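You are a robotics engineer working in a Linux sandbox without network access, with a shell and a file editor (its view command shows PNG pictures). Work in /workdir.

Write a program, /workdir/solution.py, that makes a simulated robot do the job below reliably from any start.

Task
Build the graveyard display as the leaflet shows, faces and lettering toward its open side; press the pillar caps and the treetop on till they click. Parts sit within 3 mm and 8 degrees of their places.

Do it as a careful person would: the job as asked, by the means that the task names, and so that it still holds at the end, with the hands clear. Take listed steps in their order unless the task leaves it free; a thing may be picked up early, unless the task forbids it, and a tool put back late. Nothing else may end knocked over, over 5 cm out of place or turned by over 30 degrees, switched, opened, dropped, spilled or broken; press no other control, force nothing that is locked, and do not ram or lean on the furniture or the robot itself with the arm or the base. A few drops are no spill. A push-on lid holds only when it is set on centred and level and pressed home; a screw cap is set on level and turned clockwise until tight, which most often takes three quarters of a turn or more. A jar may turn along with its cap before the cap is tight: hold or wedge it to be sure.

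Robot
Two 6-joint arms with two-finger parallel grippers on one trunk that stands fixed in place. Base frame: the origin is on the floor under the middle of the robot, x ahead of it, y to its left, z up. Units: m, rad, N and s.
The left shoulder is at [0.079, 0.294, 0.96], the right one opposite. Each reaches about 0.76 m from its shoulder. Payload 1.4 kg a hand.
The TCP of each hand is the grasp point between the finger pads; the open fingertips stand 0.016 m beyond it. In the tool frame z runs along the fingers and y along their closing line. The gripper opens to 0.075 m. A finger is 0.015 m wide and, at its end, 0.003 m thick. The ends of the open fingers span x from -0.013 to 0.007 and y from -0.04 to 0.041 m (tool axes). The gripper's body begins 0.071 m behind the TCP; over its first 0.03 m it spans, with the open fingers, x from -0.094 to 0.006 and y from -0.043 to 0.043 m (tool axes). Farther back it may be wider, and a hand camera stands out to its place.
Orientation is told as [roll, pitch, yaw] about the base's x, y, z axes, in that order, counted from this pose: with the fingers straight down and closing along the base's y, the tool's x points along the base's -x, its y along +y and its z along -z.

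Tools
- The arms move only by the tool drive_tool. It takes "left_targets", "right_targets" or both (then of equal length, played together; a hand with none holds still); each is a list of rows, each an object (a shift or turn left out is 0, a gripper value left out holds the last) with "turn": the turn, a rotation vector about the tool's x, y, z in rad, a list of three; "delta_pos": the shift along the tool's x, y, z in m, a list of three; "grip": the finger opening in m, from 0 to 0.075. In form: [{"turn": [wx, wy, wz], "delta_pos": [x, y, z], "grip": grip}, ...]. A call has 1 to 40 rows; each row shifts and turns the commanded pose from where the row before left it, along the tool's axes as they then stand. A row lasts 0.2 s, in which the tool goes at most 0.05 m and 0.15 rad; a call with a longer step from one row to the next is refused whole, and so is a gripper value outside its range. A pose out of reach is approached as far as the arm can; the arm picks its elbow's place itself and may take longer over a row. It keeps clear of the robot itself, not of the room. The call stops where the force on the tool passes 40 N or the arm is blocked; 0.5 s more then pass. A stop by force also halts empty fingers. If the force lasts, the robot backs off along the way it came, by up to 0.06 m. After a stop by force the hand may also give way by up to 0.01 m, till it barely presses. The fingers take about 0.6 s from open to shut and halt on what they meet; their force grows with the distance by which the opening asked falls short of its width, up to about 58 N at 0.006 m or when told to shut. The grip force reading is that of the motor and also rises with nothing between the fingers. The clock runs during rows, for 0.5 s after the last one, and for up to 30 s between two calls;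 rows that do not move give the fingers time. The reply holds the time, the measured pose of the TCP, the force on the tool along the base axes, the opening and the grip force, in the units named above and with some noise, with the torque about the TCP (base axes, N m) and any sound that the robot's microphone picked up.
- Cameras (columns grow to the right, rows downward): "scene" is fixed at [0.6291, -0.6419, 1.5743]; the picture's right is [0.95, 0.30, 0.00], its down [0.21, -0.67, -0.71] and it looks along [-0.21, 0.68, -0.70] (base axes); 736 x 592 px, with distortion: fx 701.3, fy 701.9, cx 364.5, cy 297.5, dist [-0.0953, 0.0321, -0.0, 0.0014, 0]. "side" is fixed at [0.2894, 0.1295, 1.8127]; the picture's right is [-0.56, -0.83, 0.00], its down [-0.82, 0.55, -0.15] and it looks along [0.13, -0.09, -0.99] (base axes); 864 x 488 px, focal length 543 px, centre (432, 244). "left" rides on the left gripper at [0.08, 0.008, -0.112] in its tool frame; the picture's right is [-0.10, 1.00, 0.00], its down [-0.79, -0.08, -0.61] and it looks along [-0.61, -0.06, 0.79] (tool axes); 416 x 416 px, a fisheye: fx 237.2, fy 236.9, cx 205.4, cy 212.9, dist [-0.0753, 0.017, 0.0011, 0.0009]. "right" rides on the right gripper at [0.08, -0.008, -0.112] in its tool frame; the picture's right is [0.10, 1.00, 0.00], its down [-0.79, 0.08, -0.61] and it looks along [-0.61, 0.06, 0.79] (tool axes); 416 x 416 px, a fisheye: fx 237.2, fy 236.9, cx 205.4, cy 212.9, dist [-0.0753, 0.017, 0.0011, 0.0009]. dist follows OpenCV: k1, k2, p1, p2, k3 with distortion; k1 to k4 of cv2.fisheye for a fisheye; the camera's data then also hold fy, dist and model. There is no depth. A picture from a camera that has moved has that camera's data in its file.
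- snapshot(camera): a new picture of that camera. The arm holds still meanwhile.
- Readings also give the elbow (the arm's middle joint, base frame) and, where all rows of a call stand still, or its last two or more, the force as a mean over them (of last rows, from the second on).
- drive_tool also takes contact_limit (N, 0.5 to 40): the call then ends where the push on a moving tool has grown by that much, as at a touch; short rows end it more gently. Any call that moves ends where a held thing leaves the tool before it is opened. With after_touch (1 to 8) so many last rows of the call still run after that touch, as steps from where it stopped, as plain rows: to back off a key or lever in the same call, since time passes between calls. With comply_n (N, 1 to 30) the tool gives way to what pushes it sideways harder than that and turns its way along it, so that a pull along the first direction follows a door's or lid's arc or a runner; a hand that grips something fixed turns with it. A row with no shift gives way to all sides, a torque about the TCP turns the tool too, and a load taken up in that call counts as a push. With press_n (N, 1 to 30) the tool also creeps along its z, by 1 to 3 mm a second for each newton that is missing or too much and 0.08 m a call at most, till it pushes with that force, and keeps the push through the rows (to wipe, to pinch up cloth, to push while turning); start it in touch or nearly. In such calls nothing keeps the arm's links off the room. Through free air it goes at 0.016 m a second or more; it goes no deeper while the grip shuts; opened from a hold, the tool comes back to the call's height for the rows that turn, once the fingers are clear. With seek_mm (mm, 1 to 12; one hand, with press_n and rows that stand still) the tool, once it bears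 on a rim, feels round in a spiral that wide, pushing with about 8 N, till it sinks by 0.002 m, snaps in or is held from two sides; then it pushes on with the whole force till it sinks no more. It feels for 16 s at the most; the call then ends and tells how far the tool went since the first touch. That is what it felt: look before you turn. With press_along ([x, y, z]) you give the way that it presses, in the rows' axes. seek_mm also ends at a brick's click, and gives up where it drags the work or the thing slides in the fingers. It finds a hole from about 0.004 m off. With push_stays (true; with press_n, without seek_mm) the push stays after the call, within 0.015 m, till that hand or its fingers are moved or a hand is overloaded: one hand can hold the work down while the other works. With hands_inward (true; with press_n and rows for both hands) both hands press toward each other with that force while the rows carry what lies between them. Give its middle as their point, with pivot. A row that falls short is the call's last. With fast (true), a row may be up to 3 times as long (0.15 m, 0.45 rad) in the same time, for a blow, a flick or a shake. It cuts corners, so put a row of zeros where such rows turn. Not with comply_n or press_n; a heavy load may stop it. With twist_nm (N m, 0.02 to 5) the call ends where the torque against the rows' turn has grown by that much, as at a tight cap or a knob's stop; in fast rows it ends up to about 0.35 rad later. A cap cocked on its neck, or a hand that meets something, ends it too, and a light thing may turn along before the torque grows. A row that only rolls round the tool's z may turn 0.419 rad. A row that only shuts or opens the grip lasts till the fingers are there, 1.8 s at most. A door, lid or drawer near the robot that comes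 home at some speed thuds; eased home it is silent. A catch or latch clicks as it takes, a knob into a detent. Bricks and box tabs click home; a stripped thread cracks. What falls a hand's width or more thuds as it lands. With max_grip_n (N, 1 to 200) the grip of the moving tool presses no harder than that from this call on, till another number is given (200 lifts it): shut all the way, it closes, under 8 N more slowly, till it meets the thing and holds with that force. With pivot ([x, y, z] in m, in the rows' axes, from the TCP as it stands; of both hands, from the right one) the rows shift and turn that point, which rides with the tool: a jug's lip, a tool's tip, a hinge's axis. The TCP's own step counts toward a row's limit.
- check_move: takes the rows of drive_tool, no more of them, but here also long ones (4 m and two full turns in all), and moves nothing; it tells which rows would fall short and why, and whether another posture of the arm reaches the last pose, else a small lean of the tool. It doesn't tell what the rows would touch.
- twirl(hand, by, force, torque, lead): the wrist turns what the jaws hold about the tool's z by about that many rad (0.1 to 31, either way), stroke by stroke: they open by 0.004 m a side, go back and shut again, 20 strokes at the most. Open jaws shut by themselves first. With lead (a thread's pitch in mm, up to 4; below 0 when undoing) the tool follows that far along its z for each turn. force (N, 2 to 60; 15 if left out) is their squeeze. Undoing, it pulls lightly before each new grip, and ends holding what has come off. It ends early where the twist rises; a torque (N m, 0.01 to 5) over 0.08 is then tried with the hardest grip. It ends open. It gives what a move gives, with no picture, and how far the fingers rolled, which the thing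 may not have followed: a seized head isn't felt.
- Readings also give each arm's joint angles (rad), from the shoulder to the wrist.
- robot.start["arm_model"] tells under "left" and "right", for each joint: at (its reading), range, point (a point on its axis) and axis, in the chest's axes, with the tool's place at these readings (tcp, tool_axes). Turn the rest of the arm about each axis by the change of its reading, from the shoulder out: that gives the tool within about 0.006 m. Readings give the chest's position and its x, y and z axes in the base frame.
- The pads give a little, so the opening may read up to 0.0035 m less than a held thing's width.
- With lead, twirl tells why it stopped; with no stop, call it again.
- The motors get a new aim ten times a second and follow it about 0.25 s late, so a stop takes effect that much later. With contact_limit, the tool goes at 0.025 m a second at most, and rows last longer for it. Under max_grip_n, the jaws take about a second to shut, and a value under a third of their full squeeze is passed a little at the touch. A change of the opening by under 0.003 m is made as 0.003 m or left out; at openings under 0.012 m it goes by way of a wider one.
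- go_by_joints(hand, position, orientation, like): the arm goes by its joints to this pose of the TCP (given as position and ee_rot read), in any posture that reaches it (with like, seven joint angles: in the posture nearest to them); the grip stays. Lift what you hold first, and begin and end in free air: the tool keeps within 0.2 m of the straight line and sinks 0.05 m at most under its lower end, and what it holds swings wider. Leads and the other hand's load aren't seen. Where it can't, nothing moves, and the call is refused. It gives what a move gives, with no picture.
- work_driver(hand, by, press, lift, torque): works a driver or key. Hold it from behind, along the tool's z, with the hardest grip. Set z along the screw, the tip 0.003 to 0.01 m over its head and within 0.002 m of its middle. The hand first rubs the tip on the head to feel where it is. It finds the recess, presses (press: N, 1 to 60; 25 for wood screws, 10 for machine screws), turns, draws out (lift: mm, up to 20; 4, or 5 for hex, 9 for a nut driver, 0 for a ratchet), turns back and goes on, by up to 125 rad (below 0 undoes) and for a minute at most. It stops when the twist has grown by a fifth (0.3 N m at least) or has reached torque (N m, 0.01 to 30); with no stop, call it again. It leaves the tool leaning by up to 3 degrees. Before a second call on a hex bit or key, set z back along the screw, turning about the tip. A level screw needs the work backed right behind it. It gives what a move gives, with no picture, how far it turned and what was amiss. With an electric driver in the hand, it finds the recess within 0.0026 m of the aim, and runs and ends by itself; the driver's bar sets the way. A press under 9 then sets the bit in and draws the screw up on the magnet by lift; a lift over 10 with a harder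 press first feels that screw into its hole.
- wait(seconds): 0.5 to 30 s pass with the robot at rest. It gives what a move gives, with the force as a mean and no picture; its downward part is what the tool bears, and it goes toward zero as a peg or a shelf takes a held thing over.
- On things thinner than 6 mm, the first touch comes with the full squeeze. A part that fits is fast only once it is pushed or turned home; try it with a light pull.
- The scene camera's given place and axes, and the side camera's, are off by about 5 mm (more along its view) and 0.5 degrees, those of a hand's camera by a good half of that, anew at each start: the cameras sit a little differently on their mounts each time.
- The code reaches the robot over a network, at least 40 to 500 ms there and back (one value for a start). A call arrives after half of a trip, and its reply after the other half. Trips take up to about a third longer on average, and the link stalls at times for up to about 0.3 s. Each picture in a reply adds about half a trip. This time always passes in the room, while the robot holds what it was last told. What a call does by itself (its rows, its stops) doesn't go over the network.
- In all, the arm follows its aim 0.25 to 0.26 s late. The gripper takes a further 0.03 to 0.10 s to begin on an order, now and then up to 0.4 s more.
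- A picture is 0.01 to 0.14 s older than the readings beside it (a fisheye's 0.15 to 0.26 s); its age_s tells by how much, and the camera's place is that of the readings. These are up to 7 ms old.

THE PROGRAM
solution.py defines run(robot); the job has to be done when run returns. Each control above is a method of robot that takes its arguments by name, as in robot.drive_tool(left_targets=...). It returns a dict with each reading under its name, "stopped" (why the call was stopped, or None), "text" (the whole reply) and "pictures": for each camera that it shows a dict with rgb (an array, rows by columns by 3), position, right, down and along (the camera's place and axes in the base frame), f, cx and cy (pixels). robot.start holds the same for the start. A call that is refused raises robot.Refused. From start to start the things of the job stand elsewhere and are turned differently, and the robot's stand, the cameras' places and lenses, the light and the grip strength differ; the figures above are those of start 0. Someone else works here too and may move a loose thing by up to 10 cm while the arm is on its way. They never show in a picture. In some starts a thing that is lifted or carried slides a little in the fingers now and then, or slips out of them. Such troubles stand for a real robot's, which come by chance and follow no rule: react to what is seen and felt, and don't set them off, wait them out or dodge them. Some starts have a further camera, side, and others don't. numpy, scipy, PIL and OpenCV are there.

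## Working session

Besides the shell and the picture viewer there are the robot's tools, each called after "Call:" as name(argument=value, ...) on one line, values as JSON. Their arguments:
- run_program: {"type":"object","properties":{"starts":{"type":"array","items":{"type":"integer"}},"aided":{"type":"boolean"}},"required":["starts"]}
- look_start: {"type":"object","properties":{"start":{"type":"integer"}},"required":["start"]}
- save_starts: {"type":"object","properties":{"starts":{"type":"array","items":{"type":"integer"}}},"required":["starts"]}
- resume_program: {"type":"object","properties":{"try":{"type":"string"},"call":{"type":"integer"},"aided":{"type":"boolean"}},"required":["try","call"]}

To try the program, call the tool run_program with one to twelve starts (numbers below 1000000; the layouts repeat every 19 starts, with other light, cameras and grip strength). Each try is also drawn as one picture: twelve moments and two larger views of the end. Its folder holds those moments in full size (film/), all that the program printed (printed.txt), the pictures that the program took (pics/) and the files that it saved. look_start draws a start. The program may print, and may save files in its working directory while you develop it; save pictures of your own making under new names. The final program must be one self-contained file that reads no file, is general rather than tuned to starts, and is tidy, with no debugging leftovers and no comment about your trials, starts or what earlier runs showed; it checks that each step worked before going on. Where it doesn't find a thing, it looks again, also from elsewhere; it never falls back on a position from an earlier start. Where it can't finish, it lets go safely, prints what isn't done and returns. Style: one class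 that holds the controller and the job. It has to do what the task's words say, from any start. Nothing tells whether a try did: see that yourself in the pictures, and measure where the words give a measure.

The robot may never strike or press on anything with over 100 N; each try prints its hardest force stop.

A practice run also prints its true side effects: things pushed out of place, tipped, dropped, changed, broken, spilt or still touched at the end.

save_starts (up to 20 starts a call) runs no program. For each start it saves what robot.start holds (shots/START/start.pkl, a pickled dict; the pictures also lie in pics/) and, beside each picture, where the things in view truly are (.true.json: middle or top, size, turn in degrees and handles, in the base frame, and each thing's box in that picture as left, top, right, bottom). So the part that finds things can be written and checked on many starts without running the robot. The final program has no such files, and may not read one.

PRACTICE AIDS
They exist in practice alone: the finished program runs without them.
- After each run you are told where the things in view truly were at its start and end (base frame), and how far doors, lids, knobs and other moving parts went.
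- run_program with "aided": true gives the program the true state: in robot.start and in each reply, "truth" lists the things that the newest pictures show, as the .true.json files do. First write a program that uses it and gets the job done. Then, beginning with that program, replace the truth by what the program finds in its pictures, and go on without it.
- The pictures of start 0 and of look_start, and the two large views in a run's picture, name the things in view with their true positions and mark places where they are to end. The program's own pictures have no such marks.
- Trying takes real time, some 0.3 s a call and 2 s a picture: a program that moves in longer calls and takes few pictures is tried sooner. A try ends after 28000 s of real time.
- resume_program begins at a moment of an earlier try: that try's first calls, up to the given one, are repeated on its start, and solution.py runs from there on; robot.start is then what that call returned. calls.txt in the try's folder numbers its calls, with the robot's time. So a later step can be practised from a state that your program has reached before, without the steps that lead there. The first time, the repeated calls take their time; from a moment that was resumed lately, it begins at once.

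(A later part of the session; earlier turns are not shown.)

Call:
run_program(starts=[1,2,3,12,4,16,18,20])

```text
start 1: the program ran to its end; ended at 467 s after 235 calls; force stops 0; side effects: none; picture: runs/055_start1/film.png
truly, at the start (base frame, m): display plinth middle [0.456, 0.021, 0.753], turned -91.0 degrees; stone pillar middle [0.563, 0.245, 0.772], turned 86.0 degrees; stone pillar middle [0.279, 0.262, 0.772], turned -115.0 degrees; stone pillar middle [0.284, 0.193, 0.772], turned 37.0 degrees; stone pillar middle [0.339, 0.22, 0.772], turned 169.0 degrees; fence panel middle [0.535, 0.205, 0.766], turned -90.0 degrees; fence panel middle [0.497, 0.205, 0.766], turned -90.0 degrees; fence panel middle [0.459, 0.205, 0.766], turned -90.0 degrees; headstone middle [0.567, -0.131, 0.767], turned 146.0 degrees; stone cross middle [0.5, -0.191, 0.773], turned -90.0 degrees; tree trunk middle [0.5, -0.245, 0.78], turned -90.0 degrees; moss mound middle [0.275, -0.075, 0.753], turned -167.0 degrees; orange model pumpkin middle [0.354, -0.195, 0.755], turned -104.0 degrees; yellow model pumpkin middle [0.636, -0.271, 0.752], turned 127.0 degrees; model ghost middle [0.391, -0.1, 0.76], turned 51.0 degrees; tiny doll middle [0.3, -0.212, 0.762], turned 9.0 degrees
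truly, at the end (base frame, m): display plinth middle [0.456, 0.021, 0.753], turned -91.0 degrees; stone pillar middle [0.605, 0.246, 0.749], turned 90.0 degrees; stone pillar middle [0.279, 0.262, 0.772], turned -115.0 degrees; stone pillar middle [0.284, 0.193, 0.772], turned 37.0 degrees; stone pillar middle [0.339, 0.22, 0.772], turned 169.0 degrees; fence panel middle [0.532, 0.206, 0.766], turned -90.0 degrees; fence panel middle [0.509, 0.198, 0.756], turned -90.0 degrees; fence panel middle [0.465, 0.205, 0.756], turned -90.0 degrees; headstone middle [0.567, -0.131, 0.767], turned 146.0 degrees; stone cross middle [0.5, -0.191, 0.773], turned -90.0 degrees; tree trunk middle [0.5, -0.245, 0.78], turned -90.0 degrees; moss mound middle [0.275, -0.075, 0.753], turned -167.0 degrees; orange model pumpkin middle [0.354, -0.195, 0.755], turned -104.0 degrees; yellow model pumpkin middle [0.636, -0.271, 0.752], turned 127.0 degrees; model ghost middle [0.391, -0.1, 0.76], turned 51.0 degrees; tiny doll middle [0.3, -0.212, 0.762], turned 9.0 degrees
 6.2 sq 11.7 out 0.8 up 2.5
177     pull 5.0 lat 3.0 gap 6.2 sq 11.1 out 1.4 up 4.7
178     pull 2.0 lat 0.0 gap 4.4 sq 12.4 out -6.1 up 1.4
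179     pull 2.5 lat 1.8 gap 4.4 sq 13.2 out -5.6 up 1.4
180     pull 3.0 lat 1.8 gap 4.4 sq 13.3 out -5.6 up 1.5
181     pull 3.5 lat 1.8 gap 4.4 sq 13.4 out -5.6 up 1.6
182     pull 4.0 lat 1.8 gap 4.4 sq 13.6 out -5.6 up 1.7
183     pull 4.5 lat 1.8 gap 4.4 sq 13.5 out -5.6 up 1.7
184     pull 5.0 lat 1.8 gap 4.4 sq 13.3 out -5.4 up 2.8
185     pull 5.5 lat 1.8 gap 4.4 sq 13.7 out -5.2 up 3.8
186     pull 6.0 lat 1.8 gap 4.6 sq 14.5 out -4.6 up 6.5
187     pull 6.5 lat 1.8 gap 3.7 sq 9.4 out 20.7 up 32.0
190 RESULT S1 19 top 6.5 last [6.5 20.7 32.0 25.5 16.0] slip [1.4 0.4 4.8 -0.4 6.7 0.2]
203 TRIAL ('S2', 8, 2.0) 26 tilt 10
208   grip 6.4 of 4.0, 25.4 N
209     pull 2.5 lat 2.0 gap 6.2 sq 24.9 out 0.1 up 0.6
210     pull 3.0 lat 2.0 gap 6.0 sq 23.8 out -0.9 up 0.8
211     pull 3.5 lat 2.0 gap 6.7 sq 8.2 out 0.9 up 1.8
212     pull 4.0 lat 2.0 gap 6.7 sq 8.9 out 1.9 up 2.6
213     pull 4.5 lat 2.0 gap 6.0 sq 5.1 out 9.5 up 10.4
214   ! stopped in row 4 (left hand): the held thing left the tool; the commanded pose is now the measured one ['stopped in row 4 (left hand): the held thing left the tool; the commanded pose is now the measured one']
215 RESULT S2 26 top 4.5 last [4.5 9.5 10.4 7.8 5.0] FAIL the fence has slipped out of the fingers
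217 TRIAL ('S3', 6, 1.5) 26 tilt 0
222   grip 5.3 of 4.0, 38.3 N
223     pull 2.5 lat 1.5 gap 5.7 sq 8.4 out 0.4 up 0.6
224     pull 3.0 lat 1.5 gap 5.7 sq 8.5 out 0.5 up 0.5
225     pull 3.5 lat 1.5 gap 5.7 sq 8.2 out 0.8 up 0.9
226     pull 4.0 lat 1.5 gap 5.7 sq 8.4 out 0.8 up 0.9
227     pull 4.5 lat 1.5 gap 5.7 sq 8.9 out 1.0 up 1.3
228     pull 5.0 lat 1.5 gap 5.7 sq 9.2 out 1.7 up 2.5
229     pull 5.5 lat 1.5 gap 6.0 sq 9.8 out 2.3 up 4.4
230     pull 6.0 lat 1.5 gap 6.4 sq 8.1 out 8.1 up 11.5
231   ! stopped in row 3 (left hand): the held thing left the tool; the commanded pose is now the measured one ['stopped in row 3 (left hand): the held thing left the tool; the commanded pose is now the measured one']
232 RESULT S3 26 top 6.0 last [6.0 8.1 11.5 7.1 8.0] FAIL the fence has slipped out of the fingers
Not done: yellow pumpkin, orange pumpkin, mound, cross, headstone, doll, ghost, trunk, back left pillar, back right pillar, front left pillar, front right pillar, back fence, left fence, right fence, back left cap, back right cap, front left cap, front right cap, treetop.

start 2: the program ran to its end; ended at 219 s after 86 calls; force stops 0; side effects: none; picture: runs/055_start2/film.png
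truly, at the start (base frame, m): display plinth middle [0.498, 0.115, 0.753], turned -92.0 degrees; stone pillar middle [0.278, 0.394, 0.772], turned 77.0 degrees; stone pillar middle [0.293, 0.256, 0.772], turned 135.0 degrees; stone pillar middle [0.368, 0.201, 0.772], turned -70.0 degrees; stone pillar middle [0.356, 0.293, 0.772], turned 171.0 degrees; fence panel middle [0.535, 0.305, 0.766], turned -90.0 degrees; fence panel middle [0.497, 0.305, 0.766], turned -90.0 degrees; fence panel middle [0.459, 0.305, 0.766], turned -90.0 degrees; headstone middle [0.546, -0.015, 0.745], turned -30.0 degrees; stone cross middle [0.5, -0.091, 0.773], turned -90.0 degrees; tree trunk middle [0.5, -0.145, 0.78], turned -90.0 degrees; moss mound middle [0.307, 0.011, 0.753], turned -82.0 degrees; orange model pumpkin middle [0.304, 0.173, 0.755], turned -43.0 degrees; yellow model pumpkin middle [0.308, 0.062, 0.752], turned -43.0 degrees; model ghost middle [0.361, 0.032, 0.76], turned 139.0 degrees; tiny doll middle [0.287, -0.097, 0.762], turned 135.0 degrees
truly, at the end (base frame, m): display plinth middle [0.498, 0.115, 0.753], turned -92.0 degrees; stone pillar middle [0.278, 0.394, 0.772], turned 77.0 degrees; stone pillar middle [0.293, 0.256, 0.772], turned 135.0 degrees; stone pillar middle [0.368, 0.201, 0.772], turned -70.0 degrees; stone pillar middle [0.356, 0.293, 0.772], turned 171.0 degrees; fence panel middle [0.579, 0.306, 0.742], turned -88.0 degrees; fence panel middle [0.5, 0.306, 0.766], turned -90.0 degrees; fence panel middle [0.473, 0.306, 0.756], turned -89.0 degrees; headstone middle [0.546, -0.015, 0.745], turned -30.0 degrees; stone cross middle [0.5, -0.091, 0.773], turned -90.0 degrees; tree trunk middle [0.5, -0.145, 0.78], turned -90.0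 degrees; moss mound middle [0.307, 0.011, 0.753], turned -82.0 degrees; orange model pumpkin middle [0.304, 0.173, 0.755], turned -43.0 degrees; yellow model pumpkin middle [0.308, 0.062, 0.752], turned -43.0 degrees; model ghost middle [0.361, 0.032, 0.76], turned 139.0 degrees; tiny doll middle [0.287, -0.097, 0.762], turned 135.0 degrees
  pull 3.0 lat 1.5 gap 7.9 sq 9.3 out 0.3 up 1.0
45     pull 3.5 lat 1.5 gap 7.9 sq 9.0 out 0.3 up 1.0
46     pull 4.0 lat 1.5 gap 7.9 sq 8.8 out 0.4 up 1.5
47     pull 4.5 lat 1.5 gap 7.9 sq 9.5 out 0.5 up 1.8
48     pull 5.0 lat 1.5 gap 7.6 sq 7.9 out 0.5 up 2.3
49     pull 5.5 lat 1.5 gap 7.6 sq 7.9 out 1.0 up 3.1
50   ! stopped in row 5 (left hand): the held thing left the tool; the commanded pose is now the measured one ['stopped in row 5 (left hand): the held thing left the tool; the commanded pose is now the measured one']
51 RESULT S3 26 top 5.5 last [5.5 1.0 3.1 0.7 7.0] FAIL the fence has slipped out of the fingers
53 TRIAL ('S0', 12, None) 19 tilt 0
58   grip 5.0 of 4.0, 12.1 N
59     pull 2.5 lat 0.4 gap 5.0 sq 11.9 out 0.0 up 0.6
60     pull 3.2 lat 0.5 gap 5.0 sq 11.3 out 0.0 up 0.6
61     pull 3.9 lat 0.6 gap 5.0 sq 11.1 out -0.0 up 1.1
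62     pull 4.6 lat 0.7 gap 5.0 sq 11.3 out 0.1 up 1.2
63     pull 5.3 lat 0.8 gap 5.0 sq 10.9 out 0.3 up 1.7
64     pull 6.0 lat 1.0 gap 5.0 sq 11.3 out 0.4 up 2.2
65   ! stopped in row 5 (left hand): the held thing left the tool; the commanded pose is now the measured one ['stopped in row 5 (left hand): the held thing left the tool; the commanded pose is now the measured one']
66 RESULT S0 19 top 6.0 last [6.0 0.4 2.2 0.5 6.0] FAIL the fence has slipped out of the fingers
68 TRIAL ('S0', 12, None) 26 tilt 0
73   grip 7.6 of 4.0, 33.2 N
74     pull 2.5 lat 0.6 gap 6.1 sq 26.7 out -3.2 up 0.9
75     pull 3.2 lat 0.7 gap 6.1 sq 25.9 out -3.2 up 0.9
76     pull 3.9 lat 0.9 gap 6.1 sq 26.9 out -3.3 up 1.3
77     pull 4.6 lat 1.0 gap 6.1 sq 26.3 out -2.9 up 1.5
78     pull 5.3 lat 1.2 gap 6.1 sq 26.0 out -2.9 up 1.5
79     pull 6.0 lat 1.3 gap 6.1 sq 25.8 out -2.8 up 1.9
80     pull 6.7 lat 1.5 gap 6.1 sq 25.4 out -2.7 up 2.4
81     pull 7.4 lat 1.7 gap 6.1 sq 25.8 out -2.7 up 2.4
82     pull 8.1 lat 1.8 gap 6.5 sq 14.0 out -0.8 up 3.7
83   ! stopped in row 5 (left hand): the held thing left the tool; the commanded pose is now the measured one ['stopped in row 5 (left hand): the held thing left the tool; the commanded pose is now the measured one']
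84 RESULT S0 26 top 8.1 last [8.1 -0.8 3.7 1.3 9.0] FAIL the fence has slipped out of the fingers
Not done: yellow pumpkin, orange pumpkin, mound, cross, headstone, doll, ghost, trunk, back left pillar, back right pillar, front left pillar, front right pillar, back fence, left fence, right fence, back left cap, back right cap, front left cap, front right cap, treetop.

start 3: the program ran to its end; ended at 360 s after 160 calls; force stops 1, the hardest at 40 N; side effects: none; picture: runs/055_start3/film.png
truly, at the start (base frame, m): display plinth middle [0.494, 0.046, 0.753], turned -89.0 degrees; stone pillar middle [0.405, 0.186, 0.772], turned -5.0 degrees; stone pillar middle [0.285, 0.21, 0.772], turned -171.0 degrees; stone pillar middle [0.321, 0.288, 0.772], turned -166.0 degrees; stone pillar middle [0.267, 0.292, 0.772], turned 152.0 degrees; fence panel middle [0.535, 0.255, 0.766], turned -90.0 degrees; fence panel middle [0.497, 0.255, 0.766], turned -90.0 degrees; fence panel middle [0.459, 0.255, 0.766], turned -90.0 degrees; headstone middle [0.425, -0.131, 0.767], turned 92.0 degrees; stone cross middle [0.5, -0.141, 0.773], turned -90.0 degrees; tree trunk middle [0.5, -0.195, 0.78], turned -90.0 degrees; moss mound middle [0.274, -0.113, 0.753], turned -52.0 degrees; orange model pumpkin middle [0.325, -0.113, 0.755], turned -89.0 degrees; yellow model pumpkin middle [0.403, -0.198, 0.752], turned -156.0 degrees; model ghost middle [0.368, -0.076, 0.76], turned -90.0 degrees; tiny doll middle [0.572, -0.122, 0.762], turned -49.0 degrees
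truly, at the end (base frame, m): display plinth middle [0.494, 0.046, 0.753], turned -89.0 degrees; stone pillar middle [0.405, 0.186, 0.772], turned -5.0 degrees; stone pillar middle [0.285, 0.21, 0.772], turned -171.0 degrees; stone pillar middle [0.321, 0.288, 0.772], turned -166.0 degrees; stone pillar middle [0.267, 0.292, 0.772], turned 152.0 degrees; fence panel middle [0.574, 0.206, 0.742], turned -91.0 degrees; fence panel middle [0.502, 0.255, 0.756], turned -88.0 degrees; fence panel middle [0.462, 0.256, 0.766], turned -90.0 degrees; headstone middle [0.425, -0.131, 0.767], turned 92.0 degrees; stone cross middle [0.5, -0.141, 0.773], turned -90.0 degrees; tree trunk middle [0.5, -0.195, 0.78], turned -90.0 degrees; moss mound middle [0.274, -0.113, 0.753], turned -52.0 degrees; orange model pumpkin middle [0.325, -0.113, 0.755], turned -89.0 degrees; yellow model pumpkin middle [0.403, -0.198, 0.752], turned -156.0 degrees; model ghost middle [0.368, -0.076, 0.76], turned -90.0 degrees; tiny doll middle [0.572, -0.122, 0.762], turned -49.0 degrees
p 5.1 sq 8.0 out 0.9 up 1.0
120     pull 4.0 lat 1.5 gap 5.1 sq 7.8 out 1.2 up 1.2
121     pull 4.5 lat 1.5 gap 5.3 sq 9.4 out 2.0 up 1.7
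122     pull 5.0 lat 1.5 gap 5.3 sq 9.1 out 2.2 up 2.0
123     pull 5.5 lat 1.5 gap 5.3 sq 9.2 out 2.6 up 2.5
124     pull 6.0 lat 1.5 gap 6.2 sq 8.2 out 4.8 up 4.5
125     pull 2.0 lat 0.0 gap 5.1 sq 3.0 out -1.7 up 3.9
126     pull 2.5 lat 0.9 gap 5.3 sq 3.3 out -0.4 up 4.3
127     pull 3.0 lat 0.9 gap 5.3 sq 4.0 out 0.4 up 4.7
128     pull 3.5 lat 0.9 gap 5.3 sq 4.2 out 0.4 up 4.7
129     pull 4.0 lat 0.9 gap 5.5 sq 4.9 out 1.5 up 5.5
130     pull 4.5 lat 0.9 gap 5.7 sq 5.1 out 2.1 up 6.6
131     pull 5.0 lat 0.9 gap 5.7 sq 6.0 out 3.1 up 9.8
132     pull 2.0 lat 0.0 gap 5.3 sq 3.3 out -0.1 up 8.6
133     pull 2.5 lat 0.9 gap 5.3 sq 3.4 out 0.2 up 8.8
134     pull 3.0 lat 0.9 gap 5.3 sq 4.0 out 0.7 up 9.3
135     pull 3.5 lat 0.9 gap 5.3 sq 4.1 out 1.0 up 9.4
136     pull 4.0 lat 0.9 gap 5.5 sq 5.4 out 2.5 up 12.5
137   ! stopped in row 4 (left hand): the held thing left the tool; the commanded pose is now the measured one ['stopped in row 4 (left hand): the held thing left the tool; the commanded pose is now the measured one']
138 RESULT S3 19 top 6.0 last [4.0 2.5 12.5 3.2 20.0] FAIL the fence has slipped out of the fingers
140 TRIAL ('S3', 6, 1.5) 26 tilt 0
145   grip 9.2 of 4.0, 5.9 N
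146     pull 2.5 lat 1.5 gap 9.2 sq 6.0 out 0.4 up 0.6
147     pull 3.0 lat 1.5 gap 9.2 sq 5.5 out 0.6 up 0.8
148     pull 3.5 lat 1.5 gap 9.2 sq 6.1 out 1.4 up 1.6
149     pull 4.0 lat 1.5 gap 9.2 sq 5.9 out 1.6 up 1.9
150     pull 4.5 lat 1.5 gap 9.2 sq 6.0 out 2.1 up 2.7
151     pull 5.0 lat 1.5 gap 9.2 sq 5.9 out 3.9 up 5.2
152     pull 2.0 lat 0.0 gap 4.1 sq 19.8 out -5.8 up 7.5
153     pull 2.5 lat 0.9 gap 3.9 sq 19.2 out -6.0 up 8.8
154     pull 3.0 lat 0.0 gap 3.9 sq 18.0 out -6.1 up 9.6
155     pull 3.5 lat 0.0 gap 3.7 sq 17.4 out -5.8 up 11.4
156   ! stopped in row 5 (left hand): the held thing left the tool; the commanded pose is now the measured one ['stopped in row 5 (left hand): the held thing left the tool; the commanded pose is now the measured one']
157 RESULT S3 26 top 5.0 last [3.5 -5.8 11.4 1.8 10.0] FAIL the fence has slipped out of the fingers
Not done: yellow pumpkin, orange pumpkin, mound, cross, headstone, doll, ghost, trunk, back left pillar, back right pillar, front left pillar, front right pillar, back fence, left fence, right fence, back left cap, back right cap, front left cap, front right cap, treetop.

start 12: the program ran to its end; ended at 708 s after 376 calls; force stops 0; side effects: none; picture: runs/055_start12/film.png
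truly, at the start (base frame, m): display plinth middle [0.452, 0.124, 0.753], turned -89.0 degrees; stone pillar middle [0.404, 0.416, 0.772], turned 75.0 degrees; stone pillar middle [0.309, 0.263, 0.772], turned -4.0 degrees; stone pillar middle [0.606, 0.354, 0.772], turned -170.0 degrees; stone pillar middle [0.35, 0.243, 0.772], turned 163.0 degrees; fence panel middle [0.535, 0.305, 0.766], turned -90.0 degrees; fence panel middle [0.497, 0.305, 0.766], turned -90.0 degrees; fence panel middle [0.459, 0.305, 0.766], turned -90.0 degrees; headstone middle [0.521, -0.247, 0.767], turned 119.0 degrees; stone cross middle [0.5, -0.091, 0.773], turned -90.0 degrees; tree trunk middle [0.5, -0.145, 0.78], turned -90.0 degrees; moss mound middle [0.573, 0.123, 0.753], turned -12.0 degrees; orange model pumpkin middle [0.377, -0.045, 0.755], turned 12.0 degrees; yellow model pumpkin middle [0.571, 0.043, 0.752], turned -152.0 degrees; model ghost middle [0.304, -0.001, 0.76], turned -12.0 degrees; tiny doll middle [0.314, 0.182, 0.762], turned -76.0 degrees
truly, at the end (base frame, m): display plinth middle [0.452, 0.124, 0.753], turned -89.0 degrees; stone pillar middle [0.404, 0.416, 0.772], turned 75.0 degrees; stone pillar middle [0.309, 0.263, 0.772], turned -4.0 degrees; stone pillar middle [0.606, 0.354, 0.772], turned -170.0 degrees; stone pillar middle [0.35, 0.243, 0.772], turned 163.0 degrees; fence panel middle [0.571, 0.305, 0.749], turned -90.0 degrees; fence panel middle [0.514, 0.307, 0.756], turned -90.0 degrees; fence panel middle [0.459, 0.306, 0.766], turned -90.0 degrees; headstone middle [0.521, -0.247, 0.767], turned 119.0 degrees; stone cross middle [0.5, -0.091, 0.773], turned -90.0 degrees; tree trunk middle [0.5, -0.145, 0.78], turned -90.0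 degrees; moss mound middle [0.573, 0.123, 0.753], turned -12.0 degrees; orange model pumpkin middle [0.377, -0.045, 0.755], turned 12.0 degrees; yellow model pumpkin middle [0.571, 0.043, 0.752], turned -152.0 degrees; model ghost middle [0.304, -0.001, 0.76], turned -12.0 degrees; tiny doll middle [0.314, 0.182, 0.762], turned -76.0 degrees
 up 1.6
300     pull 5.0 lat 2.0 gap 4.6 sq 10.9 out 0.5 up 1.6
301     pull 5.5 lat 2.0 gap 4.6 sq 10.6 out 0.6 up 2.1
302     pull 6.0 lat 2.0 gap 4.6 sq 10.9 out 0.6 up 2.1
303     pull 6.5 lat 2.0 gap 4.6 sq 10.4 out 0.8 up 3.4
304     pull 7.0 lat 2.0 gap 4.6 sq 11.1 out 1.3 up 4.8
305     pull 2.0 lat 0.0 gap 4.0 sq 6.7 out -4.0 up 2.7
306     pull 2.5 lat 0.0 gap 4.0 sq 6.3 out -4.0 up 2.7
307     pull 3.0 lat 0.0 gap 4.0 sq 6.2 out -4.3 up 2.6
308     pull 3.5 lat 0.0 gap 4.0 sq 6.9 out -4.3 up 2.6
309     pull 4.0 lat 0.0 gap 4.0 sq 6.2 out -4.3 up 3.0
310     pull 4.5 lat 0.0 gap 4.0 sq 6.3 out -4.2 up 3.3
311     pull 5.0 lat 0.0 gap 4.0 sq 6.7 out -3.8 up 4.6
312     pull 5.5 lat 0.0 gap 4.0 sq 6.7 out -3.6 up 6.1
313     pull 6.0 lat 0.0 gap 4.0 sq 7.0 out -3.5 up 8.2
314     pull 6.5 lat 0.0 gap 4.0 sq 6.3 out 9.6 up 19.7
317 RESULT S2 19 top 7.0 last [6.5 9.6 19.7 11.4 20.0] slip [-0.2 -0.0 1.8 -0.3 -1.3 0.0]
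330 TRIAL ('S1', 12, 3.0) 26 tilt 0
335   grip 7.3 of 4.0, 24.3 N
336     pull 2.5 lat 3.0 gap 7.3 sq 23.8 out 0.8 up 0.9
337     pull 3.0 lat 3.0 gap 6.9 sq 22.2 out 0.3 up 1.2
338     pull 3.5 lat 3.0 gap 6.6 sq 21.7 out -0.2 up 1.4
339     pull 4.0 lat 3.0 gap 6.6 sq 21.5 out -0.2 up 1.4
340     pull 4.5 lat 3.0 gap 6.6 sq 21.3 out -0.2 up 1.4
341     pull 5.0 lat 3.0 gap 6.6 sq 21.1 out -0.2 up 1.4
342     pull 5.5 lat 3.0 gap 6.6 sq 20.7 out -0.1 up 2.0
343     pull 6.0 lat 3.0 gap 6.6 sq 20.8 out -0.0 up 2.4
344     pull 6.5 lat 3.0 gap 6.6 sq 21.0 out 0.0 up 2.5
345     pull 7.0 lat 3.0 gap 6.6 sq 21.3 out -0.2 up 2.8
346     pull 7.5 lat 3.0 gap 6.3 sq 20.1 out -0.0 up 3.7
347     pull 8.0 lat 3.0 gap 6.3 sq 20.3 out -0.3 up 4.4
348     pull 8.5 lat 3.0 gap 6.3 sq 20.0 out -0.1 up 5.5
349     pull 2.0 lat 0.0 gap 5.6 sq 9.4 out -7.0 up 4.2
350     pull 2.5 lat 1.8 gap 5.6 sq 9.0 out -6.3 up 4.6
351     pull 3.0 lat 1.8 gap 5.6 sq 9.1 out -6.3 up 4.6
352     pull 3.5 lat 1.8 gap 5.6 sq 9.1 out -6.2 up 5.6
353     pull 4.0 lat 1.8 gap 5.6 sq 8.8 out -6.1 up 7.2
354     pull 4.5 lat 1.8 gap 5.6 sq 9.2 out -5.1 up 10.0
355     pull 5.0 lat 1.8 gap 3.6 sq 7.9 out 14.8 up 28.9
358 RESULT S1 26 top 8.5 last [5.0 14.8 28.9 19.0 20.0] slip [0.5 -1.0 -0.1 2.0 10.9 -0.1]
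Not done: yellow pumpkin, orange pumpkin, mound, cross, headstone, doll, ghost, trunk, back left pillar, back right pillar, front left pillar, front right pillar, back fence, left fence, right fence, back left cap, back right cap, front left cap, front right cap, treetop.

start 4: the program ran to its end; ended at 534 s after 281 calls; force stops 1, the hardest at 40 N; side effects: none; picture: runs/055_start4/film.png
truly, at the start (base frame, m): display plinth middle [0.52, 0.167, 0.753], turned -92.0 degrees; stone pillar middle [0.385, 0.191, 0.772], turned 154.0 degrees; stone pillar middle [0.327, 0.304, 0.772], turned -155.0 degrees; stone pillar middle [0.44, 0.357, 0.772], turned -11.0 degrees; stone pillar middle [0.617, 0.284, 0.772], turned -142.0 degrees; fence panel middle [0.585, 0.355, 0.766], turned -90.0 degrees; fence panel middle [0.547, 0.355, 0.766], turned -90.0 degrees; fence panel middle [0.509, 0.355, 0.766], turned -90.0 degrees; headstone middle [0.495, 0.009, 0.767], turned 91.0 degrees; stone cross middle [0.55, -0.041, 0.773], turned -90.0 degrees; tree trunk middle [0.55, -0.095, 0.78], turned -90.0 degrees; moss mound middle [0.433, -0.12, 0.753], turned -119.0 degrees; orange model pumpkin middle [0.369, -0.081, 0.755], turned 141.0 degrees; yellow model pumpkin middle [0.345, -0.002, 0.752], turned -145.0 degrees; model ghost middle [0.351, 0.15, 0.76], turned -175.0 degrees; tiny doll middle [0.591, 0.04, 0.762], turned -76.0 degrees
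truly, at the end (base frame, m): display plinth middle [0.52, 0.167, 0.753], turned -92.0 degrees; stone pillar middle [0.385, 0.191, 0.772], turned 154.0 degrees; stone pillar middle [0.327, 0.304, 0.772], turned -155.0 degrees; stone pillar middle [0.44, 0.357, 0.772], turned -11.0 degrees; stone pillar middle [0.617, 0.284, 0.772], turned -142.0 degrees; fence panel middle [0.588, 0.355, 0.766], turned -90.0 degrees; fence panel middle [0.565, 0.356, 0.762], turned -90.0 degrees; fence panel middle [0.512, 0.356, 0.766], turned -90.0 degrees; headstone middle [0.495, 0.009, 0.767], turned 91.0 degrees; stone cross middle [0.55, -0.041, 0.773], turned -90.0 degrees; tree trunk middle [0.55, -0.095, 0.78], turned -90.0 degrees; moss mound middle [0.433, -0.12, 0.753], turned -119.0 degrees; orange model pumpkin middle [0.369, -0.081, 0.755], turned 141.0 degrees; yellow model pumpkin middle [0.345, -0.002, 0.752], turned -145.0 degrees; model ghost middle [0.351, 0.15, 0.76], turned -175.0 degrees; tiny doll middle [0.591, 0.04, 0.762], turned -76.0 degrees
gap 3.7 sq 8.9 out -2.6 up 2.3
207     pull 3.4 lat 0.5 gap 3.8 sq 9.3 out -2.6 up 2.5
208     pull 4.1 lat 0.6 gap 3.8 sq 9.5 out -2.3 up 2.8
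209     pull 4.8 lat 0.7 gap 3.8 sq 9.0 out -2.3 up 2.8
210     pull 5.5 lat 0.8 gap 3.8 sq 9.7 out -1.8 up 3.7
211     pull 6.2 lat 0.9 gap 3.8 sq 9.8 out -2.0 up 3.9
212     pull 6.9 lat 1.0 gap 4.0 sq 10.8 out -1.0 up 5.7
213     pull 7.6 lat 1.1 gap 3.7 sq 8.8 out 26.4 up 32.3
216 RESULT S0 19 top 8.1 last [7.6 26.4 32.3 26.6 18.0] slip [-1.7 -0.2 5.6 0.2 -2.5 0.1]
229 TRIAL ('S2', 8, 2.0) 26 tilt 0
234   grip 6.2 of 4.0, 28.9 N
235     pull 2.5 lat 2.0 gap 6.4 sq 8.6 out -0.7 up 0.9
236     pull 3.0 lat 2.0 gap 6.4 sq 8.7 out -0.4 up 1.0
237     pull 3.5 lat 2.0 gap 6.6 sq 9.6 out 0.3 up 1.8
238     pull 4.0 lat 2.0 gap 6.6 sq 9.0 out 0.2 up 2.1
239     pull 4.5 lat 2.0 gap 6.6 sq 10.0 out 0.5 up 2.4
240     pull 5.0 lat 2.0 gap 6.6 sq 10.6 out 1.1 up 4.1
241     pull 5.5 lat 2.0 gap 6.7 sq 10.5 out 2.3 up 7.4
242     pull 2.0 lat 0.0 gap 3.7 sq 8.4 out -11.3 up 5.3
243     pull 2.5 lat 0.0 gap 3.7 sq 8.4 out -11.7 up 5.1
244     pull 3.0 lat 0.0 gap 3.7 sq 8.9 out -11.5 up 5.1
245     pull 3.5 lat 0.0 gap 3.7 sq 8.0 out -11.5 up 5.1
246     pull 4.0 lat 0.0 gap 3.7 sq 8.0 out -11.1 up 5.5
247     pull 4.5 lat 0.0 gap 3.7 sq 8.5 out -10.8 up 5.8
248     pull 5.0 lat 0.0 gap 3.8 sq 8.7 out -10.3 up 7.3
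249     pull 5.5 lat 0.0 gap 3.8 sq 9.5 out -9.6 up 10.3
250     pull 6.0 lat 0.0 gap 3.7 sq 9.0 out 5.4 up 26.3
253 RESULT S2 26 top 6.0 last [6.0 5.4 26.3 16.1 16.0] slip [-2.1 -1.1 4.5 2.0 -1.6 -0.3]
266 TRIAL ('S3', 6, 1.5) 26 tilt 0
271   grip 8.8 of 4.0, 4.2 N
272     pull 2.5 lat 1.5 gap 8.8 sq 4.7 out 0.7 up 0.7
273     pull 3.0 lat 1.5 gap 8.8 sq 5.3 out 1.7 up 1.8
274     pull 3.5 lat 1.5 gap 9.0 sq 5.2 out 1.9 up 2.0
275     pull 4.0 lat 1.5 gap 9.0 sq 5.2 out 2.6 up 3.3
276     pull 4.5 lat 1.5 gap 9.0 sq 6.2 out 5.5 up 8.4
277   ! stopped in row 4 (left hand): the held thing left the tool; the commanded pose is now the measured one ['stopped in row 4 (left hand): the held thing left the tool; the commanded pose is now the measured one']
278 RESULT S3 26 top 4.5 last [4.5 5.5 8.4 5.1 5.0] FAIL the fence has slipped out of the fingers
Not done: yellow pumpkin, orange pumpkin, mound, cross, headstone, doll, ghost, trunk, back left pillar, back right pillar, front left pillar, front right pillar, back fence, left fence, right fence, back left cap, back right cap, front left cap, front right cap, treetop.

start 16: the program ran to its end; ended at 310 s after 137 calls; force stops 0; side effects: none; picture: runs/055_start16/film.png
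truly, at the start (base frame, m): display plinth middle [0.546, 0.081, 0.753], turned -92.0 degrees; stone pillar middle [0.662, 0.352, 0.772], turned 143.0 degrees; stone pillar middle [0.357, 0.262, 0.772], turned -5.0 degrees; stone pillar middle [0.418, 0.228, 0.772], turned 111.0 degrees; stone pillar middle [0.448, 0.307, 0.772], turned 26.0 degrees; fence panel middle [0.585, 0.255, 0.766], turned -90.0 degrees; fence panel middle [0.547, 0.255, 0.766], turned -90.0 degrees; fence panel middle [0.509, 0.255, 0.766], turned -90.0 degrees; headstone middle [0.481, -0.067, 0.767], turned 153.0 degrees; stone cross middle [0.55, -0.141, 0.773], turned -90.0 degrees; tree trunk middle [0.55, -0.195, 0.78], turned -90.0 degrees; moss mound middle [0.363, 0.001, 0.753], turned 126.0 degrees; orange model pumpkin middle [0.439, -0.196, 0.755], turned -5.0 degrees; yellow model pumpkin middle [0.613, -0.16, 0.752], turned 120.0 degrees; model ghost middle [0.471, -0.113, 0.76], turned -153.0 degrees; tiny doll middle [0.368, -0.14, 0.762], turned -112.0 degrees
truly, at the end (base frame, m): display plinth middle [0.546, 0.081, 0.753], turned -92.0 degrees; stone pillar middle [0.662, 0.352, 0.772], turned 143.0 degrees; stone pillar middle [0.357, 0.262, 0.772], turned -5.0 degrees; stone pillar middle [0.418, 0.228, 0.772], turned 111.0 degrees; stone pillar middle [0.448, 0.307, 0.772], turned 26.0 degrees; fence panel middle [0.585, 0.255, 0.766], turned -90.0 degrees; fence panel middle [0.55, 0.235, 0.772], turned -89.0 degrees; fence panel middle [0.517, 0.212, 0.757], turned -84.0 degrees; headstone middle [0.481, -0.067, 0.767], turned 153.0 degrees; stone cross middle [0.55, -0.141, 0.773], turned -90.0 degrees; tree trunk middle [0.55, -0.195, 0.78], turned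 -90.0 degrees; moss mound middle [0.363, 0.001, 0.753], turned 126.0 degrees; orange model pumpkin middle [0.439, -0.196, 0.755], turned -5.0 degrees; yellow model pumpkin middle [0.613, -0.16, 0.752], turned 120.0 degrees; model ghost middle [0.471, -0.113, 0.76], turned -153.0 degrees; tiny doll middle [0.368, -0.14, 0.762], turned -112.0 degrees
5.0 lat 2.0 gap 8.0 sq 8.8 out 1.9 up 3.0
48     pull 5.5 lat 2.0 gap 8.4 sq 9.3 out 4.0 up 7.5
49   ! stopped in row 5 (left hand): the held thing left the tool; the commanded pose is now the measured one ['stopped in row 5 (left hand): the held thing left the tool; the commanded pose is now the measured one']
50     pull 2.0 lat 0.0 gap 3.0 sq 23.0 out -1.4 up 13.0
51     pull 2.5 lat 0.0 gap 3.0 sq 22.7 out -1.4 up 17.9
54 RESULT S2 26 top 5.5 last [2.5 -1.4 17.9 5.0 9.0] slip [2.9 -0.2 2.9 -0.5 4.5 -0.0]
59 RESULT S2 26 top 5.5 last [2.5 -1.4 17.9 5.0 9.0] FAIL the fence is not held as it should be
60   ! stopped in row 11 (left hand): the force on the tool changed by as much as was asked; the commanded pose now lies on the row's line, as far along as the tool got ["stopped in row 11 (left hand): the force on the tool changed by as much as was asked; the commanded pose now lies on the row's line, as far along as the tool got"]
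63 TRIAL ('S2', 8, 2.0) 19 tilt 0
68   grip 6.0 of 4.0, 7.2 N
69     pull 2.5 lat 2.0 gap 6.0 sq 7.6 out 0.7 up 1.0
70     pull 3.0 lat 2.0 gap 6.0 sq 7.7 out 0.7 up 1.0
71     pull 3.5 lat 2.0 gap 6.0 sq 8.0 out 0.9 up 1.7
72     pull 4.0 lat 2.0 gap 6.0 sq 7.7 out 1.4 up 2.5
73     pull 4.5 lat 2.0 gap 6.0 sq 8.2 out 1.6 up 3.1
74     pull 5.0 lat 2.0 gap 6.2 sq 9.5 out 2.4 up 5.2
75     pull 2.0 lat 0.0 gap 4.4 sq 4.8 out -5.7 up 4.7
76     pull 2.5 lat 1.2 gap 4.6 sq 5.8 out -5.0 up 4.9
77     pull 3.0 lat 1.2 gap 4.6 sq 6.1 out -4.7 up 5.3
78     pull 3.5 lat 1.2 gap 4.6 sq 6.0 out -4.7 up 5.3
79     pull 4.0 lat 1.2 gap 4.8 sq 6.4 out -4.0 up 6.7
80     pull 4.5 lat 1.2 gap 4.8 sq 6.6 out -3.5 up 7.7
81     pull 5.0 lat 1.2 gap 3.8 sq 4.3 out 11.5 up 21.4
84 RESULT S2 19 top 5.0 last [5.0 11.5 21.4 13.7 13.0] slip [0.4 0.1 2.8 -0.0 -0.2 0.2]
132 RESULT S2 19 top 5.0 last [5.0 11.5 21.4 13.7 13.0] FAIL the fence does not go in
133   ! stopped in row 11 (left hand): the force on the tool changed by as much as was asked; the commanded pose now lies on the row's line, as far along as the tool got ["stopped in row 11 (left hand): the force on the tool changed by as much as was asked; the commanded pose now lies on the row's line, as far along as the tool got"]
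Not done: yellow pumpkin, orange pumpkin, mound, cross, headstone, doll, ghost, trunk, back left pillar, back right pillar, front left pillar, front right pillar, back fence, left fence, right fence, back left cap, back right cap, front left cap, front right cap, treetop.

start 18: the program ran to its end; ended at 323 s after 150 calls; force stops 0; side effects: none; picture: runs/055_start18/film.png
truly, at the start (base frame, m): display plinth middle [0.532, 0.053, 0.753], turned -88.0 degrees; stone pillar middle [0.433, 0.291, 0.772], turned -168.0 degrees; stone pillar middle [0.696, 0.331, 0.772], turned -170.0 degrees; stone pillar middle [0.329, 0.241, 0.772], turned 118.0 degrees; stone pillar middle [0.42, 0.243, 0.772], turned 129.0 degrees; fence panel middle [0.585, 0.255, 0.766], turned -90.0 degrees; fence panel middle [0.547, 0.255, 0.766], turned -90.0 degrees; fence panel middle [0.509, 0.255, 0.766], turned -90.0 degrees; headstone middle [0.39, -0.119, 0.767], turned 172.0 degrees; stone cross middle [0.55, -0.141, 0.773], turned -90.0 degrees; tree trunk middle [0.55, -0.195, 0.78], turned -90.0 degrees; moss mound middle [0.377, -0.012, 0.753], turned -31.0 degrees; orange model pumpkin middle [0.436, -0.174, 0.755], turned 153.0 degrees; yellow model pumpkin middle [0.334, -0.124, 0.752], turned 95.0 degrees; model ghost middle [0.449, 0.19, 0.76], turned -137.0 degrees; tiny doll middle [0.594, -0.071, 0.762], turned -107.0 degrees
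truly, at the end (base frame, m): display plinth middle [0.532, 0.053, 0.753], turned -88.0 degrees; stone pillar middle [0.433, 0.291, 0.772], turned -168.0 degrees; stone pillar middle [0.696, 0.331, 0.772], turned -170.0 degrees; stone pillar middle [0.329, 0.241, 0.772], turned 118.0 degrees; stone pillar middle [0.42, 0.243, 0.772], turned 129.0 degrees; fence panel middle [0.588, 0.255, 0.766], turned -90.0 degrees; fence panel middle [0.56, 0.254, 0.756], turned -91.0 degrees; fence panel middle [0.515, 0.255, 0.756], turned -91.0 degrees; headstone middle [0.39, -0.119, 0.767], turned 172.0 degrees; stone cross middle [0.55, -0.141, 0.773], turned -90.0 degrees; tree trunk middle [0.55, -0.195, 0.78], turned -90.0 degrees; moss mound middle [0.377, -0.012, 0.753], turned -31.0 degrees; orange model pumpkin middle [0.436, -0.174, 0.755], turned 153.0 degrees; yellow model pumpkin middle [0.334, -0.124, 0.752], turned 95.0 degrees; model ghost middle [0.449, 0.19, 0.76], turned -137.0 degrees; tiny doll middle [0.594, -0.071, 0.762], turned -107.0 degrees
.5 up 1.4
52     pull 4.5 lat 1.5 gap 6.5 sq 19.4 out -0.5 up 1.4
53     pull 5.0 lat 1.5 gap 6.5 sq 19.6 out -0.5 up 1.4
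54     pull 5.5 lat 1.5 gap 6.5 sq 19.4 out -0.5 up 1.4
55     pull 6.0 lat 1.5 gap 6.5 sq 19.7 out -0.5 up 1.9
56     pull 6.5 lat 1.5 gap 6.5 sq 18.8 out -0.4 up 2.5
57     pull 7.0 lat 1.5 gap 6.5 sq 19.1 out -0.3 up 4.0
58     pull 7.5 lat 1.5 gap 6.5 sq 18.6 out -0.2 up 4.6
59     pull 2.0 lat 0.0 gap 5.4 sq 5.9 out -7.5 up 2.2
60     pull 2.5 lat 0.9 gap 5.4 sq 6.0 out -7.2 up 2.3
61     pull 3.0 lat 0.9 gap 5.4 sq 6.4 out -7.0 up 2.6
62     pull 3.5 lat 0.9 gap 5.4 sq 6.8 out -6.4 up 3.6
63     pull 4.0 lat 0.9 gap 5.8 sq 7.9 out -5.3 up 5.5
64     pull 4.5 lat 0.9 gap 5.8 sq 7.9 out -3.9 up 8.9
65   ! stopped in row 5 (left hand): the held thing left the tool; the commanded pose is now the measured one ['stopped in row 5 (left hand): the held thing left the tool; the commanded pose is now the measured one']
66 RESULT S3 26 top 7.5 last [4.5 -3.9 8.9 3.5 17.0] FAIL the fence has slipped out of the fingers
68 TRIAL ('S0', 12, None) 26 tilt 0
73   grip 10.5 of 4.0, 11.9 N
74     pull 2.5 lat 0.5 gap 10.2 sq 10.5 out 0.4 up 1.0
75     pull 3.2 lat 0.7 gap 10.2 sq 9.3 out 0.4 up 1.0
76     pull 3.9 lat 0.8 gap 9.9 sq 9.5 out 0.1 up 1.6
77     pull 4.6 lat 1.0 gap 9.9 sq 8.7 out 0.0 up 2.0
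78     pull 5.3 lat 1.1 gap 9.9 sq 8.1 out 0.5 up 2.7
79     pull 6.0 lat 1.3 gap 9.5 sq 6.6 out 1.4 up 5.1
80     pull 2.0 lat 0.0 gap 4.4 sq 9.0 out -7.5 up 9.1
81     pull 2.7 lat 0.6 gap 4.4 sq 9.2 out -6.9 up 10.1
82     pull 2.0 lat 0.0 gap 4.4 sq 8.7 out -6.9 up 10.1
83     pull 2.7 lat 0.6 gap 4.1 sq 8.9 out -6.8 up 10.7
84     pull 3.4 lat 0.7 gap 4.1 sq 8.5 out -5.3 up 13.3
87 RESULT S0 26 top 6.0 last [3.4 -5.3 13.3 2.6 11.0] slip [0.3 0.3 -1.3 -2.5 -1.0 0.2]
146 RESULT S0 26 top 6.0 last [3.4 -5.3 13.3 2.6 11.0] FAIL the fence does not go in
147   ! stopped in row 9 (left hand): the force on the tool changed by as much as was asked; the commanded pose now lies on the row's line, as far along as the tool got ["stopped in row 9 (left hand): the force on the tool changed by as much as was asked; the commanded pose now lies on the row's line, as far along as the tool got"]
Not done: yellow pumpkin, orange pumpkin, mound, cross, headstone, doll, ghost, trunk, back left pillar, back right pillar, front left pillar, front right pillar, back fence, left fence, right fence, back left cap, back right cap, front left cap, front right cap, treetop.

start 20: the program ran to its end; ended at 675 s after 348 calls; force stops 0; side effects: none; picture: runs/055_start20/film.png
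truly, at the start (base frame, m): display plinth middle [0.456, 0.021, 0.753], turned -91.0 degrees; stone pillar middle [0.563, 0.245, 0.772], turned 86.0 degrees; stone pillar middle [0.279, 0.262, 0.772], turned -115.0 degrees; stone pillar middle [0.284, 0.193, 0.772], turned 37.0 degrees; stone pillar middle [0.339, 0.22, 0.772], turned 169.0 degrees; fence panel middle [0.535, 0.205, 0.766], turned -90.0 degrees; fence panel middle [0.497, 0.205, 0.766], turned -90.0 degrees; fence panel middle [0.459, 0.205, 0.766], turned -90.0 degrees; headstone middle [0.567, -0.131, 0.767], turned 146.0 degrees; stone cross middle [0.5, -0.191, 0.773], turned -90.0 degrees; tree trunk middle [0.5, -0.245, 0.78], turned -90.0 degrees; moss mound middle [0.275, -0.075, 0.753], turned -167.0 degrees; orange model pumpkin middle [0.354, -0.195, 0.755], turned -104.0 degrees; yellow model pumpkin middle [0.636, -0.271, 0.752], turned 127.0 degrees; model ghost middle [0.391, -0.1, 0.76], turned 51.0 degrees; tiny doll middle [0.3, -0.212, 0.762], turned 9.0 degrees
truly, at the end (base frame, m): display plinth middle [0.456, 0.021, 0.753], turned -91.0 degrees; stone pillar middle [0.568, 0.246, 0.772], turned 99.0 degrees; stone pillar middle [0.279, 0.262, 0.772], turned -115.0 degrees; stone pillar middle [0.284, 0.193, 0.772], turned 37.0 degrees; stone pillar middle [0.339, 0.22, 0.772], turned 169.0 degrees; fence panel middle [0.554, 0.194, 0.755], turned -70.0 degrees; fence panel middle [0.501, 0.16, 0.774], turned -89.0 degrees; fence panel middle [0.461, 0.206, 0.766], turned -90.0 degrees; headstone middle [0.567, -0.131, 0.767], turned 146.0 degrees; stone cross middle [0.5, -0.191, 0.773], turned -90.0 degrees; tree trunk middle [0.5, -0.245, 0.78], turned -90.0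 degrees; moss mound middle [0.275, -0.075, 0.753], turned -167.0 degrees; orange model pumpkin middle [0.354, -0.195, 0.755], turned -104.0 degrees; yellow model pumpkin middle [0.636, -0.271, 0.752], turned 127.0 degrees; model ghost middle [0.341, -0.1, 0.76], turned 51.0 degrees; tiny doll middle [0.3, -0.212, 0.762], turned 9.0 degrees
L ('S1', 12, 3.0) 19 tilt 0
216   grip 6.2 of 4.0, 12.3 N
217     pull 2.5 lat 3.0 gap 6.2 sq 12.8 out 0.9 up 0.8
218     pull 3.0 lat 3.0 gap 6.2 sq 12.2 out 1.0 up 1.2
219     pull 3.5 lat 3.0 gap 6.2 sq 12.7 out 1.0 up 1.2
220     pull 4.0 lat 3.0 gap 6.2 sq 11.8 out 1.1 up 1.9
221     pull 4.5 lat 3.0 gap 6.2 sq 11.4 out 1.3 up 2.2
222     pull 5.0 lat 3.0 gap 6.2 sq 11.9 out 1.3 up 2.2
223     pull 5.5 lat 3.0 gap 6.2 sq 11.8 out 1.6 up 2.8
224     pull 6.0 lat 3.0 gap 6.2 sq 12.4 out 1.8 up 4.3
225     pull 6.5 lat 3.0 gap 6.2 sq 12.9 out 2.2 up 6.4
226     pull 2.0 lat 0.0 gap 4.2 sq 7.7 out -7.8 up 3.8
227     pull 2.5 lat 1.8 gap 3.8 sq 9.1 out -7.7 up 3.7
228     pull 3.0 lat 0.0 gap 3.8 sq 10.0 out -8.2 up 3.5
229     pull 3.5 lat 0.0 gap 3.8 sq 10.0 out -8.1 up 3.6
230     pull 4.0 lat 0.0 gap 3.8 sq 10.1 out -8.1 up 3.6
231     pull 4.5 lat 0.0 gap 3.8 sq 9.1 out -8.1 up 3.6
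232     pull 5.0 lat 0.0 gap 3.8 sq 9.5 out -8.1 up 3.9
233     pull 5.5 lat 0.0 gap 3.8 sq 9.1 out -8.0 up 4.5
234     pull 6.0 lat 0.0 gap 3.8 sq 9.7 out -7.8 up 5.0
235     pull 6.5 lat 0.0 gap 3.8 sq 9.7 out -7.8 up 6.4
236     pull 7.0 lat 0.0 gap 4.0 sq 9.9 out -7.2 up 9.5
237     pull 7.5 lat 0.0 gap 3.7 sq 8.4 out 9.4 up 25.5
240 RESULT S1 19 top 7.5 last [7.5 9.4 25.5 16.0 21.0] slip [2.2 0.1 2.1 0.2 2.7 0.0]
253 TRIAL ('S3', 6, 1.5) 19 tilt 0
258   grip 4.8 of 4.0, 45.0 N
259     pull 2.5 lat 1.5 gap 4.6 sq 7.5 out -0.6 up 0.7
260     pull 3.0 lat 1.5 gap 4.6 sq 8.1 out -0.6 up 0.7
261     pull 3.5 lat 1.5 gap 4.6 sq 7.3 out -0.4 up 1.3
262     pull 4.0 lat 1.5 gap 4.6 sq 7.7 out -0.4 up 1.3
263     pull 4.5 lat 1.5 gap 4.8 sq 8.5 out 0.1 up 1.9
264     pull 5.0 lat 1.5 gap 4.8 sq 8.9 out 0.2 up 2.6
265     pull 5.5 lat 1.5 gap 5.0 sq 8.9 out 0.5 up 3.5
266     pull 6.0 lat 1.5 gap 5.8 sq 7.8 out 3.6 up 7.5
267     pull 2.0 lat 0.0 gap 4.6 sq 2.0 out -3.4 up 8.0
268     pull 2.5 lat 0.9 gap 4.8 sq 2.7 out -2.3 up 8.7
269     pull 3.0 lat 0.9 gap 4.8 sq 3.4 out -2.0 up 9.2
270     pull 3.5 lat 0.9 gap 3.7 sq 7.8 out 3.7 up 13.8
273 RESULT S3 19 top 6.0 last [3.5 3.7 13.8 4.6 12.0] slip [3.8 -0.0 5.1 0.2 2.8 -0.0]
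343 RESULT S3 19 top 6.0 last [3.5 3.7 13.8 4.6 12.0] FAIL the fence does not go in
Not done: yellow pumpkin, orange pumpkin, mound, cross, headstone, doll, ghost, trunk, back left pillar, back right pillar, front left pillar, front right pillar, back fence, left fence, right fence, back left cap, back right cap, front left cap, front right cap, treetop.
```

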